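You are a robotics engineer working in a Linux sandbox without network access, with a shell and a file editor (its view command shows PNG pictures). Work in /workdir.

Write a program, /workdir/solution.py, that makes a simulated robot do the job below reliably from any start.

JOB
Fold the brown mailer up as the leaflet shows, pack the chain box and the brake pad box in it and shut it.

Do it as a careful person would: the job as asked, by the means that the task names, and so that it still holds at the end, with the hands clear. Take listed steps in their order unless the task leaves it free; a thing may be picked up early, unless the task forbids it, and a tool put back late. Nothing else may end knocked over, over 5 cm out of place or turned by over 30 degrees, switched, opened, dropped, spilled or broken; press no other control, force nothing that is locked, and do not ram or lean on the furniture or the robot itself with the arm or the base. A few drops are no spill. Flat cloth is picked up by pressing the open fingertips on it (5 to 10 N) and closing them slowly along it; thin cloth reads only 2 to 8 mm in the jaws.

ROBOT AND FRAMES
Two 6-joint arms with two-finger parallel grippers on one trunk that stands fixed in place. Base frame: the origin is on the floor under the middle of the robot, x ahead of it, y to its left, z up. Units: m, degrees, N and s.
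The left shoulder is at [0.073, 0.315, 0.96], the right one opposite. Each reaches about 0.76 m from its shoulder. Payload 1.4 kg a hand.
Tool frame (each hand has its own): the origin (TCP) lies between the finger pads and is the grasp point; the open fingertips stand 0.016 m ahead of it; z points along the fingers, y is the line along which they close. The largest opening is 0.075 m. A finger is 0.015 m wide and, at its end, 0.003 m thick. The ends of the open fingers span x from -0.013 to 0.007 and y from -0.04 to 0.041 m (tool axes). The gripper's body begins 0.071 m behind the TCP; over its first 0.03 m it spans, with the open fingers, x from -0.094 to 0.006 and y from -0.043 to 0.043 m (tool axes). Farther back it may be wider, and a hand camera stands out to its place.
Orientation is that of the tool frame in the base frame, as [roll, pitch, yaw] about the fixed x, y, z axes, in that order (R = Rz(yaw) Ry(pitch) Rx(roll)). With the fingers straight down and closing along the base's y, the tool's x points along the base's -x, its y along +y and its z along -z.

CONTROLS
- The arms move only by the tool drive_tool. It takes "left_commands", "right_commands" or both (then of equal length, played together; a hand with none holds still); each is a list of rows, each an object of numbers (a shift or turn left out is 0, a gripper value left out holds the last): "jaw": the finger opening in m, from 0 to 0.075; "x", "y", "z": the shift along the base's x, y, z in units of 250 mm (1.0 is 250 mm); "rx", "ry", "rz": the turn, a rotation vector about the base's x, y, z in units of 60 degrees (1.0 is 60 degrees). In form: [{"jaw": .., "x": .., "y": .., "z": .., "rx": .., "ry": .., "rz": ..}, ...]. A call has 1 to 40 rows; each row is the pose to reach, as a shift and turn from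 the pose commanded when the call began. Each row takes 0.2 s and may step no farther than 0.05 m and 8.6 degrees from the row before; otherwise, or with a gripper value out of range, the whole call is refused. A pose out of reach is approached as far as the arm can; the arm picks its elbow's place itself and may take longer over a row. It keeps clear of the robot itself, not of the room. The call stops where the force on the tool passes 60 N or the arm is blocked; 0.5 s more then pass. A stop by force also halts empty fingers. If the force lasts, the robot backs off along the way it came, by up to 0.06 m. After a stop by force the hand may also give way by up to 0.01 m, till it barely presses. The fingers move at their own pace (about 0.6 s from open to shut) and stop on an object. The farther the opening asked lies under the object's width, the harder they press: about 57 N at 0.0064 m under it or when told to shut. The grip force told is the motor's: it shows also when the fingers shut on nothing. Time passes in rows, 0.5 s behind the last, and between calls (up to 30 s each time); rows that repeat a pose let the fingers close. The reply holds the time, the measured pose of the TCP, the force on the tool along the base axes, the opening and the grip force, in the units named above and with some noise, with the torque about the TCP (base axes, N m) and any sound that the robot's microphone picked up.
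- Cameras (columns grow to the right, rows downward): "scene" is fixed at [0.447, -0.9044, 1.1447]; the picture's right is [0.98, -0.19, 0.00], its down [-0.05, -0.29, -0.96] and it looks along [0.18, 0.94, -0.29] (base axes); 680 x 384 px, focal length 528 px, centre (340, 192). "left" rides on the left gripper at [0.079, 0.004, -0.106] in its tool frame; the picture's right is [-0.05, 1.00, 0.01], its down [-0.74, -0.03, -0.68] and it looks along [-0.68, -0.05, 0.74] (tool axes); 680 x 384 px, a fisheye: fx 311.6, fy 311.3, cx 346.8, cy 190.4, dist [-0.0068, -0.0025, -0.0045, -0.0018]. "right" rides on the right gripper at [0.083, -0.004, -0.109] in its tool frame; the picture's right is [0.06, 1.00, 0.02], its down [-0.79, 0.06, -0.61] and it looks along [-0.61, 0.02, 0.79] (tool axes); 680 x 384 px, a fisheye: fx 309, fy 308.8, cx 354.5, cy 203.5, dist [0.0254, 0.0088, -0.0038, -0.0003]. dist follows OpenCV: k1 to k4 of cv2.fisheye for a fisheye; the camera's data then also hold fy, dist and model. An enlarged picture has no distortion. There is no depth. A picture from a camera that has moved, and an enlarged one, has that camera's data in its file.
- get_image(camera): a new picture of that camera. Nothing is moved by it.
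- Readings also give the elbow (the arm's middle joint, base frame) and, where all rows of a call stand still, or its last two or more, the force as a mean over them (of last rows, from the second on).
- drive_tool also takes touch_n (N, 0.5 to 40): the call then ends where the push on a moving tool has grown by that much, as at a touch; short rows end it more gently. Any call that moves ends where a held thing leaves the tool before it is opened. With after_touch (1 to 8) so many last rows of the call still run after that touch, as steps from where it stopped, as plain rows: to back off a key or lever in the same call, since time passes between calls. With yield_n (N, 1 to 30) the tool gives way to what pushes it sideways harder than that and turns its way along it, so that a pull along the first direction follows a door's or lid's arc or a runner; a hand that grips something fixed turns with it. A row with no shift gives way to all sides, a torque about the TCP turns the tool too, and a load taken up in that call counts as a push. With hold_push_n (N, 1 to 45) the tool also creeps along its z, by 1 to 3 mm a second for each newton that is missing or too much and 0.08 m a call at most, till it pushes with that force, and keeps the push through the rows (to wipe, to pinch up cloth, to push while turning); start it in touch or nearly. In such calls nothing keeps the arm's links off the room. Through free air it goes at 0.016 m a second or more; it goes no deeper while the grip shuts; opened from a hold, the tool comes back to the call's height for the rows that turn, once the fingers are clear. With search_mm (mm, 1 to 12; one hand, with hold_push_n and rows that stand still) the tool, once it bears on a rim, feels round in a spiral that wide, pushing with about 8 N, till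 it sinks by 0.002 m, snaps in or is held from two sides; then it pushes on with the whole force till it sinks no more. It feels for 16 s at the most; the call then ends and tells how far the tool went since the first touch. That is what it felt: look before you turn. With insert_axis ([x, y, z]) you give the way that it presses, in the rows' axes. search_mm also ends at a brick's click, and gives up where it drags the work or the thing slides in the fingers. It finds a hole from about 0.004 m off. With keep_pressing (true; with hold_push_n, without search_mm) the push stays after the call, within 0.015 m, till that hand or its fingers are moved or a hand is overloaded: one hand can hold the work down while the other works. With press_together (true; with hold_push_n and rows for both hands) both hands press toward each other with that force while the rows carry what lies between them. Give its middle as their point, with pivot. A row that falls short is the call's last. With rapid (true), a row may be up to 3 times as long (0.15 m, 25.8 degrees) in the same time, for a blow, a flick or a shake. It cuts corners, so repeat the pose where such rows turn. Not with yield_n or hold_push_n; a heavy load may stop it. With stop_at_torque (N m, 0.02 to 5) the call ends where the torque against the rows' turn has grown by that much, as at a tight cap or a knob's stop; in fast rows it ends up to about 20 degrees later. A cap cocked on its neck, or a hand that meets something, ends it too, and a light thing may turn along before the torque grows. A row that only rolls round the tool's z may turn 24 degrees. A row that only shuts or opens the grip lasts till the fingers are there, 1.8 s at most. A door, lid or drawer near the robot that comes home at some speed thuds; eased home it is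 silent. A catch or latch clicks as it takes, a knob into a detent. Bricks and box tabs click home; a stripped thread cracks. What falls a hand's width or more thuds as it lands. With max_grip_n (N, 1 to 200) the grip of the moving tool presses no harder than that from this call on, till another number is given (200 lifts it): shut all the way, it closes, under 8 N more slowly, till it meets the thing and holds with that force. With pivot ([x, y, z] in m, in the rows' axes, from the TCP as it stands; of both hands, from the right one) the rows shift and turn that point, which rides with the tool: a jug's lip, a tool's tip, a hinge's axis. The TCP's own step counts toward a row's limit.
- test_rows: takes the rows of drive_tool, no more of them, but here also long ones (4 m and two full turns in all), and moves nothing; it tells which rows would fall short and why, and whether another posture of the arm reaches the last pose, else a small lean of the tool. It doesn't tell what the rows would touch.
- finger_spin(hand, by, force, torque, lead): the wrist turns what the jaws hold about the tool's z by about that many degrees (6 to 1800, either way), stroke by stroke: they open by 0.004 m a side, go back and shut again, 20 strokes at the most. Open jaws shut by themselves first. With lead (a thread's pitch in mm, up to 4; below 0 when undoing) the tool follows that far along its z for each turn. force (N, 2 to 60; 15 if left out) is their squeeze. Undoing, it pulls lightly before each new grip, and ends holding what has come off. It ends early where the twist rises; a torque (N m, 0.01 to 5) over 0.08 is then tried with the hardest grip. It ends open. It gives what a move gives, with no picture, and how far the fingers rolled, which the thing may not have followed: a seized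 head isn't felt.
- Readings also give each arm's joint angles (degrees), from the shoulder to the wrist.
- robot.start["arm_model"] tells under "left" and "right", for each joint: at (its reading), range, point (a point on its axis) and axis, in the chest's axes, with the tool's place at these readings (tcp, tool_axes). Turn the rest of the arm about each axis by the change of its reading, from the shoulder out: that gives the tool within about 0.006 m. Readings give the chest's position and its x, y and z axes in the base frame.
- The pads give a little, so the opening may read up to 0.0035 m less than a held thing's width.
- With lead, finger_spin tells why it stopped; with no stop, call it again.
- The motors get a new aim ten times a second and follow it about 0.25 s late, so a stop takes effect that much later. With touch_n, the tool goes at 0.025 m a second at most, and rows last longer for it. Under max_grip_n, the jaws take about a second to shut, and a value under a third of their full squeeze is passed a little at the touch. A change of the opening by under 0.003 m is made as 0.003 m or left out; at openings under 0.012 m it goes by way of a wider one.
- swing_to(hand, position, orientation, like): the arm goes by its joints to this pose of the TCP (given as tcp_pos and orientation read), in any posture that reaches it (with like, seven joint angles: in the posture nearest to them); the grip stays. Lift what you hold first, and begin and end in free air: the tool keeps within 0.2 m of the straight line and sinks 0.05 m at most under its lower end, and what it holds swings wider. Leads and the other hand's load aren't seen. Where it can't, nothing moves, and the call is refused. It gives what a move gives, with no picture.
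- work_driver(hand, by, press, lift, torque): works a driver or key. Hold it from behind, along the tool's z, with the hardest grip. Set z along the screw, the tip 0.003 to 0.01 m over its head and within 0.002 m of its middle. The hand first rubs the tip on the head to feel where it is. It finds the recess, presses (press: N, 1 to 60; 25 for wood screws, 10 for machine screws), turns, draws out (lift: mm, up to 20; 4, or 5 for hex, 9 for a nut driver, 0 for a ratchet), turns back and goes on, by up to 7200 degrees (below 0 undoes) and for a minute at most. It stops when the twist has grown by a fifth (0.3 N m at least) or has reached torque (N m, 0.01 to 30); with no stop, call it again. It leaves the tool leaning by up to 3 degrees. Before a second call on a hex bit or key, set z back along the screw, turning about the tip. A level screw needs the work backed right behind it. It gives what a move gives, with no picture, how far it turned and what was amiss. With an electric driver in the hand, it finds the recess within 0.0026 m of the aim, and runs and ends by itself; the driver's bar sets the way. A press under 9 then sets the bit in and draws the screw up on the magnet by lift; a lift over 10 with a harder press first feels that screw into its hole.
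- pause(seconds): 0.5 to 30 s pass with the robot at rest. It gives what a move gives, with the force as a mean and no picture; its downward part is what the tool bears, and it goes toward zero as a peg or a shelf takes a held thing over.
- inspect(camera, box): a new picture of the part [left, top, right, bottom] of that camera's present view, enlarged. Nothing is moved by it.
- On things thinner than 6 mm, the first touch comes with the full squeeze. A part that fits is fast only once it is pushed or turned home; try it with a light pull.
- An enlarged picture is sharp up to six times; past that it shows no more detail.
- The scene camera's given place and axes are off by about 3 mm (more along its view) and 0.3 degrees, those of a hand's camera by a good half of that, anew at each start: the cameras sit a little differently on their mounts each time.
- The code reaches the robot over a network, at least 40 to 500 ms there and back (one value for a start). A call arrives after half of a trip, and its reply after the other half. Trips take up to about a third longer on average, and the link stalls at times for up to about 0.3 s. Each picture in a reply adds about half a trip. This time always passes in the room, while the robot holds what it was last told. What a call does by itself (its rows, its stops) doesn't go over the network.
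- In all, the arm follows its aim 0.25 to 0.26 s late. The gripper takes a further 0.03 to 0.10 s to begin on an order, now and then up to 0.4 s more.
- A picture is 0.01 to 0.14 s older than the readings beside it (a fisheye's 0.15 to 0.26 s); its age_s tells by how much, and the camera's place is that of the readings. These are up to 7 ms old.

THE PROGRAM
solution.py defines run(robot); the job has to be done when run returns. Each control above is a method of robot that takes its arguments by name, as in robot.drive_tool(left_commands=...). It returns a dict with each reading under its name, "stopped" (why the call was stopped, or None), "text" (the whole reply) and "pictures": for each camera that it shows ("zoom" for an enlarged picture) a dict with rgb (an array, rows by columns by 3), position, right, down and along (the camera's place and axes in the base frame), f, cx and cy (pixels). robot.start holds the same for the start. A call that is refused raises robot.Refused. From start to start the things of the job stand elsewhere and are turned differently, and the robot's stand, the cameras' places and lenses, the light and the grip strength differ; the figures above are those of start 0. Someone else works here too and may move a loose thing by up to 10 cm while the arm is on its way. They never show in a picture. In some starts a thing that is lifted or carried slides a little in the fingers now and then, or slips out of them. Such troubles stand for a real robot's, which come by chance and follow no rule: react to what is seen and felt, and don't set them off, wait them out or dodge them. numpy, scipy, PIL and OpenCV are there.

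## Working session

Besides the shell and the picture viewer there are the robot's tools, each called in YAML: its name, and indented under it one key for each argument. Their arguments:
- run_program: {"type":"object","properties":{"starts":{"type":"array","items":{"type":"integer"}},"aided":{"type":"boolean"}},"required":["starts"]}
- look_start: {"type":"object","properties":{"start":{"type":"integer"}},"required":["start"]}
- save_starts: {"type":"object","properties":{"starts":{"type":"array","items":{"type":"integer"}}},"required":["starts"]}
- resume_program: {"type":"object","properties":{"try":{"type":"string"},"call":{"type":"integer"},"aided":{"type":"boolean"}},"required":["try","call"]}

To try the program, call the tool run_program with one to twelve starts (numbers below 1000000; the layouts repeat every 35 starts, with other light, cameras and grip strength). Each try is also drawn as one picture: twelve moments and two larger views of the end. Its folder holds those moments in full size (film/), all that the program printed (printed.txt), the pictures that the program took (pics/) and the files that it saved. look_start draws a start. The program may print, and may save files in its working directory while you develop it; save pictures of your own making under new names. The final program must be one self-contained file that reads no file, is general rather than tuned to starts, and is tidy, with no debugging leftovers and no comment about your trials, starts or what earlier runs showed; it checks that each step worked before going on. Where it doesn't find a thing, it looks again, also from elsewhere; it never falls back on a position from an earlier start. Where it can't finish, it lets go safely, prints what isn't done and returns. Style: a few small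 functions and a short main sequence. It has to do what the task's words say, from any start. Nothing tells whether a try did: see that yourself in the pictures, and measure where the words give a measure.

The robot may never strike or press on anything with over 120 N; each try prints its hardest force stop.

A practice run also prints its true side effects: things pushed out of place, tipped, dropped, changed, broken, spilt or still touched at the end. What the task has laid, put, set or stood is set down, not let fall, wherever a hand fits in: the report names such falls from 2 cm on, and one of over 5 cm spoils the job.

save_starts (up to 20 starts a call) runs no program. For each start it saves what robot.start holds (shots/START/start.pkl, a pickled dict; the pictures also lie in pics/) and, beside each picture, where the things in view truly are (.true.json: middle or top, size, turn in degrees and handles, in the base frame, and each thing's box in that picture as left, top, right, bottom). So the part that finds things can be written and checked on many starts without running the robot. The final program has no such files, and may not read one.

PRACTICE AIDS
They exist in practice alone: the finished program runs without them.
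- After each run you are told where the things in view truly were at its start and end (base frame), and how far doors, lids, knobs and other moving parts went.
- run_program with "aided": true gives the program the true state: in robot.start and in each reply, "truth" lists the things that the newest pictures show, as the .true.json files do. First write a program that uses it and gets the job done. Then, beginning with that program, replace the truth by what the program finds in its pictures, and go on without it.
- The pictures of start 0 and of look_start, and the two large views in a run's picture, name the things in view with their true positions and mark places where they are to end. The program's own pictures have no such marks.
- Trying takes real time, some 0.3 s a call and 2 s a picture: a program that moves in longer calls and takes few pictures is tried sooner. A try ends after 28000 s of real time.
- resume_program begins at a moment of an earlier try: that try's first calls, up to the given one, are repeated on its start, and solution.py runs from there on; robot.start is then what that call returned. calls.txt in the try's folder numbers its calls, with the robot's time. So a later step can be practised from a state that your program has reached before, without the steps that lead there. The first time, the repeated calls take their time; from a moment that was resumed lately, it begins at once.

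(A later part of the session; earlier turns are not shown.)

```bash
cd /workdir; cat src/a_geometry.py src/b_mailer.py src/c_arm.py src/d_motion.py
```

```text
"""Fold the mailer as the leaflet shows, pack the chain box and the brake pad box, and shut it.

Lengths are in mm and angles in degrees. The world frame lies under the base frame, z = 0 on the mat.
The mailer's frame lies under the middle of its floor, x to its right side and y toward its lid.
A hand's pose is that of the point between its fingertips.
"""
import re

import cv2
import numpy as np
from numpy.linalg import inv, norm
from scipy.spatial.transform import Rotation

X, Y, Z = np.eye(3)
LEFT, RIGHT = -1, 1


class Trouble(Exception):
    """A step did not work."""


# ---------------------------------------------------------------- geometry

def rot(axis, angle=1.0):
    return cv2.Rodrigues(np.radians(angle) * np.asarray(axis, float))[0]


def pose(turn=np.eye(3), place=(0, 0, 0)):
    result = np.eye(4)
    result[:3, :3], result[:3, 3] = turn, place
    return result


def shift(x=0, y=0, z=0):
    return pose(place=(x, y, z))


def from_axes(axes, metres):
    return pose(Rotation.from_matrix(np.transpose(axes)).as_matrix(), 1000 * np.array(metres))


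def about(point, axis, angle=1.0):
    turn = rot(axis, angle)
    return pose(turn, point - turn @ point)


def lying(x, y, yaw):
    return pose(rot(Z, yaw), (x, y, 0))


def twist(six):
    return pose(rot(six[3:]), six[:3])


def untwist(frame):
    return np.r_[frame[:3, 3], Rotation.from_matrix(frame[:3, :3]).as_rotvec(degrees=True)]


def carry(frame, points):
    return np.asarray(points, float) @ frame[:3, :3].T + frame[:3, 3]


def heading(angle):
    return rot(Z, angle)[:, 0]


def bearing(vector):
    return np.degrees(np.arctan2(vector[1], vector[0]))


def wrap(angle, period=360):
    return (angle + period / 2) % period - period / 2


def hand_at(point, camera, lean=0, toward=0):
    """Fingers down with the camera on the given bearing, then leaning toward another bearing."""
    return pose(rot(heading(toward + 90), lean) @ rot(Z, camera) @ np.diag([1.0, -1, -1]), point)


def jacobian(function, values, step=0.01):
    here = function(values)
    return here, np.array([function(values + d) - here for d in step * np.eye(len(values))]).T / step


# ---------------------------------------------------------------- the mailer's cut

CARD = 3.0
FLOOR, FRONT, BACK, LID, FLAP = 'floor', 'front wall', 'back wall', 'lid', 'tuck flap'
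FRONT_EAR, BACK_EAR, OUTER, RIM, INNER, WING = (
    {LEFT: 'left ' + name, RIGHT: 'right ' + name}
    for name in ('front ear', 'back ear', 'outer wall', 'wall top', 'inner wall', 'wing'))


def cut_panels():
    """Each panel of the flat blank: its parent, a point on its crease, the way out from that, its outline."""
    def mirrored(half, flip):
        return np.vstack([half, np.multiply(half[::-1], flip)])

    ear = np.array([(90, 56.8), (135.4, 56.8), (139.4, 60.5), (139.4, 98.5), (114.8, 112.7), (90, 114.4)])
    wing = np.array([(82.3, 119.2), (91.2, 120.4), (99.9, 124.1), (108.8, 130.1), (117.8, 138.8),
                     (126.7, 149.7), (135.4, 162.9), (135.4, 194.7), (82.3, 214.1)])
    flap = [(77.3, 221.2), (77.3, 255.6), (75.5, 263.8), (71.1, 270.8), (64.1, 275.2), (55.9, 277)]
    panels = {FLOOR: (None, 0, Y, mirrored([(93.3, -54), (93.3, 54)], (-1, 1))),
              FRONT: (FLOOR, 54, -Y, mirrored([(90, -117), (90, -54)], (-1, 1))),
              BACK: (FLOOR, 54, Y, mirrored([(90, 54), (90, 117)], (-1, 1))),
              LID: (BACK, 117, Y, mirrored([(82.3, 117), (82.3, 221.2)], (-1, 1))),
              FLAP: (LID, 221.2, Y, mirrored(flap, (-1, 1)))}
    for s in (LEFT, RIGHT):
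        panels[FRONT_EAR[s]] = FRONT, 90, s * X, ear * (s, -1)
        panels[BACK_EAR[s]] = BACK, 90, s * X, ear * (s, 1)
        panels[WING[s]] = LID, 82.3, s * X, wing * (s, 1)
        panels[OUTER[s]] = FLOOR, 93.3, s * X, mirrored([(s * 93.3, 55.3), (s * 156.3, 55.3)], (1, -1))
        panels[RIM[s]] = OUTER[s], 156.3, s * X, mirrored([(s * 156.3, 51.3), (s * 163.2, 51.3)], (1, -1))
        panels[INNER[s]] = RIM[s], 163.2, s * X, mirrored([(s * 163.2, 51.3), (s * 223.4, 47.8)], (1, -1))
    return {name: (parent, reach * out + CARD / 2 * Z, out, outline)
            for name, (parent, reach, out, outline) in panels.items()}


PANELS = cut_panels()


def sides_of(outline):
    """The start, the run and the outward normal of each side of a convex outline."""
    run = np.roll(outline, -1, 0) - outline
    normal = run[:, ::-1] * (1, -1) / norm(run, axis=1)[:, None]
    return outline, run, normal * np.sign(((outline - outline.mean(0)) * normal).sum(1))[:, None]


def outside(outline, points):
    """How far points lie outside a convex outline."""
    start, _, normal = sides_of(outline)
    return (points[..., :2] @ normal.T - (start * normal).sum(1)).max(-1)


def cut_edges(name):
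    """Points along a panel's plain cut edges, with their outward normals."""
    rows = np.array([(*(start + run * part), 0, *normal, 0)
                     for start, run, normal in zip(*sides_of(PANELS[name][3]))
                     for part in np.arange(2, norm(run) - 1, 4) / norm(run)])
    points, normals = rows[:, :3], rows[:, 3:]
    x, y = abs(points[:, :2]).T
    plain = ~((x > 223) & (y > 16) & (y < 41)) & ~((x < 13) & (points[:, 1] < -116))
    for panel in PANELS.values():
        plain &= outside(panel[3], points + 0.5 * normals) > 0
    return points[plain], normals[plain]


EDGES = {name: cut_edges(name) for name in PANELS}


class Mailer:
    """Where the mailer is thought to lie (x, y, yaw) and how far each crease is folded."""

    def __init__(self, place, angles=None):
        self.place = np.array(place, float)
        self.angles = dict(angles or dict.fromkeys(PANELS, 0.0))

    @property
    def frame(self):
        return lying(*self.place)

    def folds(self, changes={}):
        """For each panel, the motion from the flat blank to its folded place, in the mailer's frame."""
        angles, folds = {**self.angles, **changes}, {None: np.eye(4)}
        for name, (parent, crease, out, _) in PANELS.items():
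            folds[name] = folds[parent] @ about(crease, (out[1], -out[0], 0), angles[name])
        return folds

    def spot(self, name, flat_point, changes={}):
        return carry(self.folds(changes)[name], flat_point)

    def hand(self, side, point, camera, lean=0, toward=0):
        """A hand's pose in the world from one given for the mailer's right side."""
        camera, toward = 90 + side * (camera - 90), 90 + side * (toward - 90)
        return self.frame @ hand_at(np.multiply(point, (side, 1, 1)), camera, lean, toward)


# ---------------------------------------------------------------- the arms

JOINTS = [0, 1, 3, 4, 5, 6]
TIPS = shift(1.5, 0, 16)
LINK_WEIGHTS = np.array([14.4, 9.6, 4.6, 3.9, 6.9])
PUSH_STEP = 2.5
GIVE = np.array([0.27, 0.22, 0.3, 5, 5, 6])  # of each joint, per N m
# An arm's errors: joint offsets, sag of four joints per N m, camera tilt, place over the mat, shoulder tilt.
USUAL_ERRORS = np.r_[np.zeros(6), 0.04, 0.13, 0.45, 0.9, 0, 0, 0, 0, 0, -740, 0, -0.7]
ERROR_SPREAD = np.r_[0.4, 0.6, 0.6, 3, 2, 2, 0.04, 0.06, 0.15, 0.2, [0.15] * 3, 15, 3, 20, 0.3, 0.4]


class Arm:
    """One arm's kinematics, with the errors between its readings and its true pose."""

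    def __init__(self, start, side):
        self.side, self.name = side, 'left' if side == LEFT else 'right'
        model = {key: np.array(value) for key, value in start['arm_model'][self.name].items()}
        chest = from_axes(start['chest axes'], start['chest position'])
        self.zero, self.range = model['at'][JOINTS], model['range'][JOINTS]
        self.points = carry(chest, 1000 * model['point'][JOINTS])
        axes = model['axis'][JOINTS] @ chest[:3, :3].T
        self.axes = axes / norm(axes, axis=1)[:, None]
        self.tips = chest @ from_axes(model['tool_axes'], model['tcp']) @ TIPS
        self.errors, self.mat_tint = USUAL_ERRORS, None
        self.read(start)
        self.aim, self.order, self.jaw = self.joints, self.reading, self.opening
        self.push = self.load = np.zeros(3)
        lens = start['pictures'][self.name]
        self.mount = inv(self.reading) @ from_axes([lens['right'], lens['down'], lens['along']], lens['position'])

    def read(self, reply):
        self.joints = np.array(reply[self.name + '_joint angles'])[JOINTS]
        turn = Rotation.from_euler('xyz', reply[self.name + '_orientation'], degrees=True).as_matrix()
        self.reading = from_axes(turn.T, reply[self.name + '_tcp_pos']) @ TIPS
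        self.opening = 1000 * reply[self.name + '_grip_width']
        self.force = np.array(reply[self.name + '_wrist_force'])

    def chain(self, joints):
        """The hand's pose and each joint's point and axis, in the base frame of a faultless arm."""
        frame, points, axes = np.eye(4), np.zeros((6, 3)), np.zeros((6, 3))
        for j, angle in enumerate(joints - self.zero):
            points[j], axes[j] = carry(frame, self.points[j]), frame[:3, :3] @ self.axes[j]
            frame = frame @ about(self.points[j], self.axes[j], angle)
        return frame @ self.tips, points, axes

    def slack(self, joints, errors):
        """How far the joints truly stand from their readings."""
        hand, points, axes = self.chain(joints)
        centres = np.vstack([(points[1:4] + points[2:5]) / 2, points[5] - 40 * hand[:3, 2],
                             carry(hand, (-42, 0, -106))])
        levers = np.array([LINK_WEIGHTS[j:] @ (centres[j:] - points[j + 1]) for j in range(4)]) / 1000
        torques = axes[1:5, 1] * levers[:, 0] - axes[1:5, 0] * levers[:, 1]
        return errors[:6] + np.r_[0, errors[6:10] * torques, 0]

    def stand(self, errors):
        return shift(*errors[13:16]) @ about(self.points[1], (*errors[16:], 0))

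    def true_pose(self, joints, errors=None):
        errors = self.errors if errors is None else errors
        return self.stand(errors) @ self.chain(joints + self.slack(joints, errors))[0]

    def correction(self, joints, errors=None):
        """What takes a pose that is read at these joints to the true one."""
        return self.true_pose(joints, errors) @ inv(self.chain(joints)[0])

    @property
    def goal(self):
        return self.true_pose(self.aim)

    @property
    def hand(self):
        return self.correction(self.joints) @ self.reading

    @property
    def tip(self):
        """Where the fingertips are, as the arm bends under its push by more than the readings tell."""
        return self.hand[:3, 3] - 0.8 * self.load

    def step_to(self, aim):
        """Take the next aim, with the soft joints wound up for the push that the fingertips are to give."""
        hand, points, axes = self.chain(aim)
        self.load = self.load + (self.push - self.load) / max(1, norm(self.push - self.load) / PUSH_STEP)
        torques = np.cross(axes, hand[:3, 3] - points) @ self.load / 1000
        self.aim, self.order = aim, self.chain(aim + GIVE * torques)[0]

    def rows(self, aims):
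        """The rows of one call that lead through these aims."""
        begin, rows = self.order @ inv(TIPS), []
        for aim in aims:
            self.step_to(aim)
            tcp = self.order @ inv(TIPS)
            values = *(tcp - begin)[:3, 3] / 250, *untwist(tcp @ inv(begin))[3:] / 60, min(self.jaw, 75) / 1000
            rows.append(dict(zip(('x', 'y', 'z', 'rx', 'ry', 'rz', 'jaw'), map(float, values))))
        return rows

    def solve(self, target, seed=None):
        """The joint readings that bring the hand to a pose, and their margin to the joints' limits."""
        target = inv(self.stand(self.errors)) @ target
        if seed is None:
            swing = bearing(carry(target, (-45, 0, -190)) - self.points[0])
            seed = (self.side * swing, 40, 70, 50, 90, self.side * wrap(swing - bearing(-target[:3, 0])))
        joints = np.array(seed, float)
        for _ in range(40):
            hand, points, axes = self.chain(joints)
            turn = cv2.Rodrigues(target[:3, :3] @ hand[:3, :3].T)[0].ravel()
            miss = np.r_[target[:3, 3] - hand[:3, 3], 200 * turn]
            if norm(miss) < 0.05:
                break
            slope = np.hstack([np.cross(axes, hand[:3, 3] - points), 200 * axes])
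            step = np.degrees(np.linalg.solve(slope @ slope.T + 10 * np.eye(6), slope @ miss))
            joints += step * min(1, 25 / abs(step).max())
        joints = wrap(joints - self.slack(joints - self.errors[:6], self.errors))
        margin = min((joints - self.range[:, 0]).min(), (self.range[:, 1] - joints).min())
        return joints, margin if norm(miss) < 1 else -norm(miss)


class Rig:
    """Moves the hands, in true poses of the world frame, and takes pictures."""

    def __init__(self, robot):
        self.robot = robot
        self.arms = {side: Arm(robot.start, side) for side in (LEFT, RIGHT)}
        self.unsure = set(self.arms)

    def call(self, control, **arguments):
        reply = getattr(self.robot, control)(**arguments)
        for arm in self.arms.values():
            arm.read(reply)
        return reply

    def wait(self, seconds):
        self.call('pause', seconds=seconds)

    def play(self, tracks, **options):
        """Run rows of joint angles, for one arm or both."""
        count = max(map(len, tracks.values()))
        for first in range(0, count, 40):
            rows = range(first, min(count, first + 40))
            commands = {self.arms[side].name + '_commands': self.arms[side].rows([track[min(row, len(track) - 1)] for row in rows])
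                        for side, track in tracks.items()}
            reply = self.call('drive_tool', **commands, **options)
            stopped, short = reply['stopped'], re.findall(r'short by ([\d.]+) m and ([\d.]+)', reply['text'])
            if short:
                self.unsure |= set(tracks)
            if stopped:
                for arm in self.arms.values():
                    arm.order = arm.reading
            if stopped and 'left the tool' in stopped:
                done = first + int(re.search(r'\d+|$', stopped)[0] or len(rows)) - 1
                rest = {side: track[min(done, len(track) - 1):] for side, track in tracks.items()}
                return self.play({**{side: [arm.aim] for side, arm in self.arms.items()}, **rest}, **{**options, 'rapid': True})
            if stopped or any(1000 * float(metres) + float(degrees) > 12 for metres, degrees in short):
                for side in tracks:
                    self.arms[side].aim, self.arms[side].order = self.arms[side].joints, self.arms[side].reading
                raise Trouble('a move fell short (%s)' % (stopped or 'out of reach'))

    def joints_for(self, side, target, seed=None):
        joints, margin = self.arms[side].solve(target, seed)
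        if margin < 0:
            raise Trouble('a place is out of reach for the %s hand' % self.arms[side].name)
        return joints

    def trace(self, paths, pace=10, **options):
        """Take hands along straight lines through poses, by so many mm a row; two hands keep in step."""
        tracks = {side: [self.arms[side].aim] for side in paths}
        last = [self.arms[side].goal for side in paths]
        for poses in zip(*paths.values()):
            steps = [np.r_[(b - a)[:3, 3], untwist(b @ inv(a))[3:]] for a, b in zip(last, poses)]
            count = 1 + int(max(max(norm(step[:3]) / pace, norm(step[3:]) / 7) for step in steps))
            for side, start, step in zip(paths, last, steps):
                for part in np.arange(1, count + 1) / count:
                    target = pose(rot(step[3:], part) @ start[:3, :3], start[:3, 3] + part * step[:3])
                    tracks[side].append(self.joints_for(side, target, tracks[side][-1]))
            last = poses
        self.play({side: track[1:] for side, track in tracks.items()}, **options)

    def labour(self, paths, most=10):
        """Trace against a load: at each pose the push is set anew by how far the soft wrist trails."""
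        for poses in zip(*paths.values()):
            self.trace({side: [target] for side, target in zip(paths, poses)}, 6)
            for side, target in zip(paths, poses):
                arm = self.arms[side]
                push = arm.push + 0.2 * (target[:3, 3] - arm.tip)
                arm.push = push / max(1, norm(push) / most)
            if getattr(self,'talk',0): log(f'p{norm(arm.push):.1f}', *paths)  #DBG

    def glide(self, targets):
        """Take hands through free air to poses, joint by joint."""
        tracks = {}
        for side, target in targets.items():
            arm, end = self.arms[side], self.joints_for(side, target)
            poses = [arm.chain(joints)[0] for joints in np.linspace(arm.aim, end, 9)]
            steps = [untwist(inv(a) @ b) for a, b in zip(poses, poses[1:])]
            count = 1 + int(8 * max(max(norm(step[:3]) / 40, norm(step[3:]) / 8) for step in steps))
            tracks[side] = np.linspace(arm.aim, end, count + 1)[1:]
        self.play(tracks)
        for side in self.unsure & set(targets):
            self.restate(self.arms[side])

    def rise(self, *sides, height=90):
        """Stop pushing and take the hands straight up."""
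        if any(self.arms[side].push.any() for side in sides):
            self.press(dict.fromkeys(sides, 0 * Z))
        goals = {side: self.arms[side].goal for side in sides}
        self.trace({side: [shift(z=max(0, height - goal[2, 3])) @ goal] for side, goal in goals.items()}, 20)

    def reach(self, targets, jaw, height=120):
        """Go up, over and gently down to poses."""
        self.rise(*targets, height=height)
        for side in targets:
            self.arms[side].jaw = jaw
        self.glide({side: shift(z=height - target[2, 3]) @ target for side, target in targets.items()})
        self.trace({side: [shift(z=6) @ target, shift(z=3) @ target, target] for side, target in targets.items()}, 20)

    def restate(self, arm):
        """Rows are relative: give the pose once outright, so that the robot's order is known."""
        tcp = arm.order @ inv(TIPS)
        angles = Rotation.from_matrix(tcp[:3, :3]).as_euler('xyz', degrees=True)
        self.call('swing_to', hand=arm.name, position=list(tcp[:3, 3] / 1000), orientation=list(angles))
        self.unsure.discard(arm.side)

    def park(self, *sides):
        self.glide({side: hand_at((290, -430 * side, 200), 180 + 30 * side) for side in sides})

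    def grip(self, side, jaw, **options):
        self.arms[side].jaw = jaw
        self.play({side: [self.arms[side].aim] * 2}, **options)

    def press(self, pushes):
        """Push with these forces from where the hands stand, and through the moves that follow."""
        for side, push in pushes.items():
            self.arms[side].push = push
        count = 1 + int(max(norm(arm.push - arm.load) for arm in self.arms.values()) / PUSH_STEP)
        self.play({side: [self.arms[side].aim] * count for side in pushes})

    def look(self, side):
        arm = self.arms[side]
        self.wait(0.5)
        return View(self.robot.get_image(camera=arm.name)['pictures'][arm.name], arm)
```

```bash
cd /workdir; cat src/e_vision.py src/f_survey.py src/g_walls.py
```

```text
# ---------------------------------------------------------------- pictures

def sample(image, pixels):
    flat = pixels.reshape(-1, pixels.shape[-2], 2).astype(np.float32)
    return cv2.remap(image, flat, None, cv2.INTER_LINEAR).reshape(pixels.shape[:-1] + image.shape[2:])


def blurred(image, sigma):
    return cv2.GaussianBlur(image.astype(np.float32), (0, 0), sigma)


class View:
    """A picture of a hand's camera, with the places that show the mat and that may show card."""

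    def __init__(self, picture, arm):
        self.picture, self.arm, self.joints, self.reading = picture, arm, arm.joints, arm.reading
        self.camera = self.placed(arm.errors)
        self.rgb = blurred(picture['rgb'], 0.6)
        red, green, blue = cv2.split(blurred(picture['rgb'], 1.5) + 10)
        self.blueness = np.log(blue / green)
        plain = (green > 60) & (self.blueness < 0.05)
        self.mat_tint = arm.mat_tint or np.percentile(np.log(red / green)[plain], 4)
        self.redness = np.log(red / green) - self.mat_tint
        self.mat = blurred(plain & (self.redness < 0.16), 1)
        self.card = blurred((red > 80) & (self.redness > 0.23), 1)

    def placed(self, errors):
        return self.arm.correction(self.joints, errors) @ self.reading @ pose(rot(errors[10:13])) @ self.arm.mount

    def pixels(self, points, camera=None):
        camera, picture = self.camera if camera is None else camera, self.picture
        rays = (points - camera[:3, 3]) @ camera[:3, :3]
        across = np.hypot(rays[..., 0], rays[..., 1]) + 1e-9
        angle = np.arctan2(across, rays[..., 2])
        radius = np.where(angle < 1.15, angle * np.polyval([*picture['dist'][::-1], 1], angle ** 2), 9)
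        focal, centre = (picture['f'], picture['fy']), (picture['cx'] - 0.5, picture['cy'] - 0.5)
        return rays[..., :2] * (radius / across)[..., None] * focal + centre

    def across(self, points, normals, camera=None):
        """The pixels of points on level edges and the edges' outward normals in the picture."""
        pixels = self.pixels(points, camera)
        along = self.pixels(points + np.cross(Z, normals), camera) - pixels
        return pixels, along[:, ::-1] * (-1, 1) / (norm(along, axis=1)[:, None] + 1e-9)


CELL = 4
GRID = np.stack(np.meshgrid(np.arange(0, 900, CELL), np.arange(-700, 700, CELL), 0, indexing='ij'), -1)[:, :, 0]
BLANK_EDGE, BLANK_NORMALS = (np.vstack(part) for part in zip(*EDGES.values()))


def search_blank(view):
    """Roughly where the flat blank lies, by its outline against the mat."""
    pixels = view.pixels(GRID)
    mat, card = sample(view.mat, pixels), sample(view.card, pixels)
    best = (-np.inf, None)
    for yaw in range(0, 360, 5):
        shape = np.zeros((161, 161), np.float32)
        for *_, outline in PANELS.values():
            cv2.fillConvexPoly(shape, np.int32(80.5 + (outline @ rot(Z, yaw)[:2, :2].T)[:, ::-1] / CELL), 1)
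        ring = cv2.dilate(shape, np.ones((17, 17))) - shape
        score = cv2.matchTemplate(card - 2 * mat, shape, cv2.TM_CCORR) + 3 * cv2.matchTemplate(mat, ring, cv2.TM_CCORR)
        _, top, _, (column, row) = cv2.minMaxLoc(score)
        best = max(best, (top, (*GRID[row + 80, column + 80, :2], wrap(yaw))))
    return np.array(best[1], float)


def peak(profiles):
    """The height and the fractional index of each row's highest value."""
    index = np.clip(profiles.argmax(1), 1, profiles.shape[1] - 2)
    before, top, after = (profiles[np.arange(len(index)), index + k] for k in (-1, 0, 1))
    return top, index + np.clip((before - after) / (2 * (before - 2 * top + after) - 1e-6), -1, 1)


def sight_blank(view, camera, doubt):
    """The camera's pose in the flat blank's frame and its weight, from a guess off by up to doubt degrees."""
    edge, normals = BLANK_EDGE + CARD * Z, BLANK_NORMALS

    def contrast(trial):
        inner, outer = (view.pixels(edge[::3] + gap * normals[::3], trial) for gap in (-7, 7))
        return sample(view.card, inner) @ sample(view.mat, outer)

    turns = np.arange(-doubt, doubt + 0.1)
    camera = max((camera @ pose(rot((a, b, c))) for a in turns for b in turns for c in turns[::2]), key=contrast)
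    near_mat, red = cv2.dilate(view.mat, np.ones((5, 5))), view.rgb[..., 0].copy()
    for reach in (16, 12, 8, 5, 3, 2, 2):
        pixels, out = view.across(edge, normals, camera)
        line = pixels[:, None] + np.arange(-reach - 1, reach + 1.1, 0.5)[:, None] * out[:, None]
        likely = sample(view.card, line - 3 * out[:, None]) * sample(near_mat, line + 3 * out[:, None]) > 0.3
        shades = sample(red, line)
        drop, index = peak((shades[:, :-2] - shades[:, 2:]) * likely[:, 1:-1])
        seen = (drop > 10) & (pixels > 3).all(1) & (pixels < np.subtract(red.shape[::-1], 4)).all(1)
        found = pixels + (index / 2 - reach - 0.4)[:, None] * out
        for _ in range(3):
            miss, slope = jacobian(lambda move: ((view.pixels(edge[seen], camera @ twist(move)) - found[seen])
                                                 * out[seen]).sum(1), np.zeros(6))
            weighted = slope.T / (1 + (5 * miss / reach) ** 2)
            weight = weighted @ slope + 0.02 * np.eye(6)
            camera = camera @ twist(-np.linalg.solve(weight, weighted @ miss))
    if (abs(miss) < 1).sum() < max(100, 0.8 * seen.sum()):
        return None
    return camera, np.linalg.cholesky(inv(0.5 * inv(weight) + np.diag([0.1] * 3 + [0.004] * 3))).T


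def align_camera(arm, views):
    """Correct the camera's place on the hand by where it shows the open fingertips."""
    tips, found = np.array([(4.2, -39.2, -1), (4.2, 39.2, -1)]), []
    mean, steps = np.mean([view.rgb[..., 1] for view in views], 0), np.arange(-10, 10, 0.125)
    for guess in views[0].pixels(tips, arm.mount):
        patch = guess + np.stack(np.meshgrid(steps, steps + 3), -1)
        shades = sample(mean, patch)
        found.append(patch[2 * shades < np.median(shades[:40]) + np.percentile(shades, 2)][:400].mean(0))
    miss, slope = jacobian(lambda move: (views[0].pixels(tips, arm.mount @ shift(*move)) - found).ravel(), np.zeros(3))
    move = -np.linalg.lstsq(slope, miss, rcond=None)[0]
    if norm(move) < 9:
        arm.mount = arm.mount @ shift(*move)


def calibrate(arms, place, sights):
    """Fit both arms' errors and the blank's place to the cameras' poses as seen against the blank."""
    size = len(USUAL_ERRORS)
    usual, spread = np.r_[place, USUAL_ERRORS, USUAL_ERRORS], np.r_[[100] * 3, ERROR_SPREAD, ERROR_SPREAD]
    values = np.r_[place, arms[LEFT].errors, arms[RIGHT].errors]
    for _ in range(2):
        normal, pull = np.diag(spread ** -2.0), (usual - values) / spread ** 2
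        for view, camera, weight in sights:
            own = np.r_[:3, 3 + size * (view.arm.side == RIGHT) + np.arange(size)]
            miss, slope = jacobian(lambda v: weight @ untwist(inv(lying(*v[:3]) @ camera) @ view.placed(v[3:])),
                                   values[own])
            normal[np.ix_(own, own)] += slope.T @ slope
            pull[own] -= slope.T @ miss
        values = values + np.linalg.solve(normal, pull)
    place, arms[LEFT].errors, arms[RIGHT].errors = np.split(values, [3, 3 + size])
    return place


def viewpoint(arm, attitude, target, distance):
    """The hand's pose, turned as given, from which its camera sees the target just above the fingers."""
    return shift(*(target - carry(attitude @ arm.mount, (0, -0.3 * distance, distance)))) @ attitude


def survey_poses(arm, mailer, count=9):
    """Poses from which the blank is in view, as different from each other as the arm allows."""
    random, found = np.random.default_rng(0), []
    middle = carry(mailer.frame, (0, 50, 0))
    home = bearing(arm.points[0] - middle)
    for _ in range(400):
        roll, lean, tilt, distance = random.uniform((-100, -10, -45, 260), (100, 55, 45, 400))
        attitude = pose(rot(heading(home), tilt)) @ hand_at((0, 0, 0), home + roll, lean, home)
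        target = viewpoint(arm, attitude, middle, distance)
        parts = carry(target, [(0, 0, 0), (100, 0, -130), (-45, 0, -190)])
        if parts[:, 2].min() > 110 and parts[:, 0].min() > 230 and parts[:, 0].max() < mailer.place[0] + 180:
            joints, margin = arm.solve(target)
            if margin > 6 and joints[2] > 75 and (arm.side * parts[:, 1]).max() < 190:
                found.append((joints * (3, 2, 1, 1.5, 1.5, 0.7), target))
    chosen = found[:1]
    while 0 < len(chosen) < count:
        chosen.append(max(found, key=lambda new: min(norm(new[0] - old[0]) for old in chosen)))
    return [target for joints, target in sorted(chosen, key=lambda entry: entry[0][5])]


def spot_blank(rig, side):
    """Look for the flat blank from one place after another."""
    arm = rig.arms[side]
    for y, turn in ((80, 0), (200, 40), (-20, 0), (120, 80)):
        rig.glide({side: hand_at((400, -y * side, 260), 180 + turn * side, 20, 180 + turn * side)})
        view = rig.look(side)
        place = search_blank(view)
        sight = sight_blank(view, inv(lying(*place)) @ view.camera, 4)
        if sight:
            arm.mat_tint = view.mat_tint
            return place, (view, *sight)
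    raise Trouble('the flat mailer is not to be seen')


def survey(rig):
    """Find the flat blank and, with it as the pattern, each arm's errors."""
    sights = []
    for side, arm in rig.arms.items():
        rig.park(-side)
        guess, sight = spot_blank(rig, side)
        place = calibrate(rig.arms, place if sights else guess, sights + [sight])
        sights.append(sight)
        for number, target in enumerate(survey_poses(arm, Mailer(place))):
            rig.glide({side: target})
            view = rig.look(side)
            sight = sight_blank(view, inv(lying(*place)) @ view.camera, 6 if number < 3 else 2)
            if sight:
                sights.append((view, *sight))
                place = calibrate(rig.arms, place, sights)
        align_camera(arm, [view for view, *_ in sights if view.arm is arm])
    place = calibrate(rig.arms, place, sights)
    return Mailer(place), sights


# ---------------------------------------------------------------- folding the tray

def finger(mailer, side, point, out, toward_robot, jaw=0):
    """A hand that closes along the mailer's x and leans outward, with its outer fingertip at the point."""
    return mailer.hand(side, point, -90, out) @ pose(rot(Y, -toward_robot), (0, side * jaw / 2, 0))


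def way_out(mailer, side, hand, height):
    """From a pose up, outward and to a place beside the mailer where a hand can turn freely."""
    x, y, z = carry(inv(mailer.frame), hand[:3, 3])
    z = max(z, height)
    stops = (x, y, z), (side * max(side * x, 150), y, z), (185 * side, -15, 130)
    return [pose(hand[:3, :3], point) for point in carry(mailer.frame, stops)]


def approach(rig, mailer, side, target, jaw, height=110):
    *way, beside = way_out(mailer, side, target, height)
    rig.arms[side].jaw = jaw
    rig.glide({side: beside})
    rig.trace({side: way[::-1] + [shift(z=up) @ target for up in (6, 3, 0)]}, 20)


def withdraw(rig, mailer, side, height=110):
    if rig.arms[side].load.any():
        rig.press({side: 0 * Z})
    rig.trace({side: way_out(mailer, side, rig.arms[side].goal, height)}, 25)


def hold_down(rig, mailer, side, x, y, jaw):
    """Press the card on the mat with both fingertips."""
    spot = mailer.hand(side, (x, y, CARD + 0.5), 0, 35)
    rig.reach({side: spot}, jaw)
    rig.press({side: -28 * Z})


def drag(rig, mailer, place):
    """Slide the blank toward a place with a fingertip of each hand on its floor."""
    move = np.r_[place[:2] - mailer.place[:2], wrap(place[2] - mailer.place[2])]
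    paths = {}
    for side, arm in rig.arms.items():
        arm.jaw = 0
        paths[side] = [hand_at(np.r_[mailer.place[:2] + part * move[:2], CARD] + 75 * heading((part - 0.5) * move[2] - 90 * side),
                               -110 * side, 35, -110 * side) for part in np.linspace(0, 1, 6)]
    rig.reach({side: path[0] for side, path in paths.items()}, 0)
    rig.press({side: 3 * (path[-1] - path[0])[:3, 3] / max(15, norm(path[-1] - path[0])) - 7 * Z for side, path in paths.items()})
    rig.trace(paths, 8)
    mailer.place = mailer.place + move
    log('dragged', LEFT, RIGHT)
    rig.rise(LEFT, RIGHT)


def lift_edge(rig, mailer, side, panel, x, y, slant=14):
    """Push a finger's pad against an edge that lies on the mat and bend it up, so that a finger fits under it."""
    def edge(angle, gap=0):
        return finger(mailer, side, mailer.spot(panel[RIGHT], (x + gap, y, -0.5), {panel[RIGHT]: angle}), 10, slant, 40)

    rig.reach({side: edge(0, 4)}, 40, 90)
    rig.trace({side: [edge(0)]}, 1.5)
    rig.press({side: mailer.frame[:3, :3] @ (-6 * side, 0, -2)})
    rig.trace({side: [edge(angle) for angle in range(10, 51, 10)]}, 2)
    log('edge', side)
    rig.trace({side: [edge(40), edge(30)]}, 4)
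    rig.press({side: 0 * Z})
    rig.trace({side: [edge(25, 15)]})


def behind_wall(mailer, wall, angle, x, radius, under):
    return mailer.spot(wall, (x, (54 + radius) * PANELS[wall][2][1], -under), {wall: angle})


def scoop_lid(rig, mailer, side):
    """Slide one finger in under a wing and bend the back wall part way up by the lid."""
    def at(angle, x, under, lean, slant):
        return finger(mailer, side, behind_wall(mailer, BACK, angle, x, 108, under), lean, slant, 72)

    lift_edge(rig, mailer, side, WING, 135.4, 175, 25)
    rig.arms[side].jaw = 72
    rig.trace({side: [finger(mailer, side, point, 64, 25, 72) for point in ((165, 172, 30), (142, 172, 5), (92, 166, 5))]})
    arc = [at(4, 80, 0, 66, 25), at(8, 66, 5, 68, 25), at(16, 60, 7, 72, 20), at(30, 60, 9, 76, 15), at(45, 60, 10, 76, 15), at(60, 60, 10, 76, 15)]
    rig.labour({side: arc}, 8)
    rig.arms[side].push = 0 * Z
    rig.trace({side: arc[-2:2:-1] + [at(22, 60, 9, 72, 20), at(22, 165, 9, 72, 20)]})


def tip_up(rig, mailer, side):
    """Press the bent-up lid down on the mat: the blank rocks over, and the front wall stands clear of the mat."""
    arc = [finger(mailer, side, behind_wall(mailer, BACK, angle, 122, 112, -3), 0, 25, 72) for angle in (45, 35, 20, 10, 0)]
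    rig.reach({side: arc[0]}, 72, 130)
    rig.trace({side: arc}, 6)
    rig.wait(2)
    rig.rise(side, height=140)
    log('left')


def raise_back(rig, mailer, side):
    def at(angle, x=60):
        return finger(mailer, side, behind_wall(mailer, BACK, angle, x, np.interp(angle, (115, 143), (105, 70)), np.interp(angle, (45, 90, 140), (14, 10, 5))),
                      np.interp(angle, (18, 40, 85, 130), (66, 72, 72, 55)), np.interp(angle, (20, 70), (25, 12)))

    arc = [at(angle) for angle in (18, 28, 40, 55, 70, 85, 100, 115, 130, 140, 144)]
    hold_down(rig, mailer, -side, 30, -2, 30)
    sync(angles=False)
    rig.reach({side: at(18, 165)}, 0, 130)
    rig.labour({side: arc[:6]}, 8)
    rig.arms[side].push = 0 * Z
    rig.trace({side: arc[4:0:-1] + [at(24, 165)]})
    hold_down(rig, mailer, -side, 200, 0, 75)
    log('moved')
    sync(angles=False)
    arc = [at(angle, np.interp(angle, (85, 130), (60, 30))) for angle in (28, 40, 55, 70, 85, 100, 115, 130, 143, 149)]
    rig.labour({side: arc + arc[-1:]}, 10)
    shot()
    rig.wait(20)
    rig.arms[side].push = 0 * Z
    rig.trace({side: arc[:1:-1] + [at(55, 165)]})
    log('rel')


def crease_front(rig, mailer, side):
    arc = [mailer.hand(side, behind_wall(mailer, FRONT, angle, 45, 50, np.interp(angle, (10, 30, 90), (5, 12, 3))), 0, 42, np.interp(angle, (50, 130), (-65, -25)))
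           for angle in (10, 25, 40, 55, 70, 85, 100, 115, 130, 143, 148)]
    rig.reach({side: shift(*20 * Z - 18 * mailer.frame[:3, 1]) @ arc[0]}, 0, 140)
    rig.trace({side: arc[:1]})
    hold_down(rig, mailer, -side, -10, 38, 26)
    rig.labour({side: arc + arc[-1:]}, 10)
    shot()
    rig.wait(20)
    rig.arms[side].push = 0 * Z
    rig.trace({side: arc[:2:-1]})
    log('rel')
```

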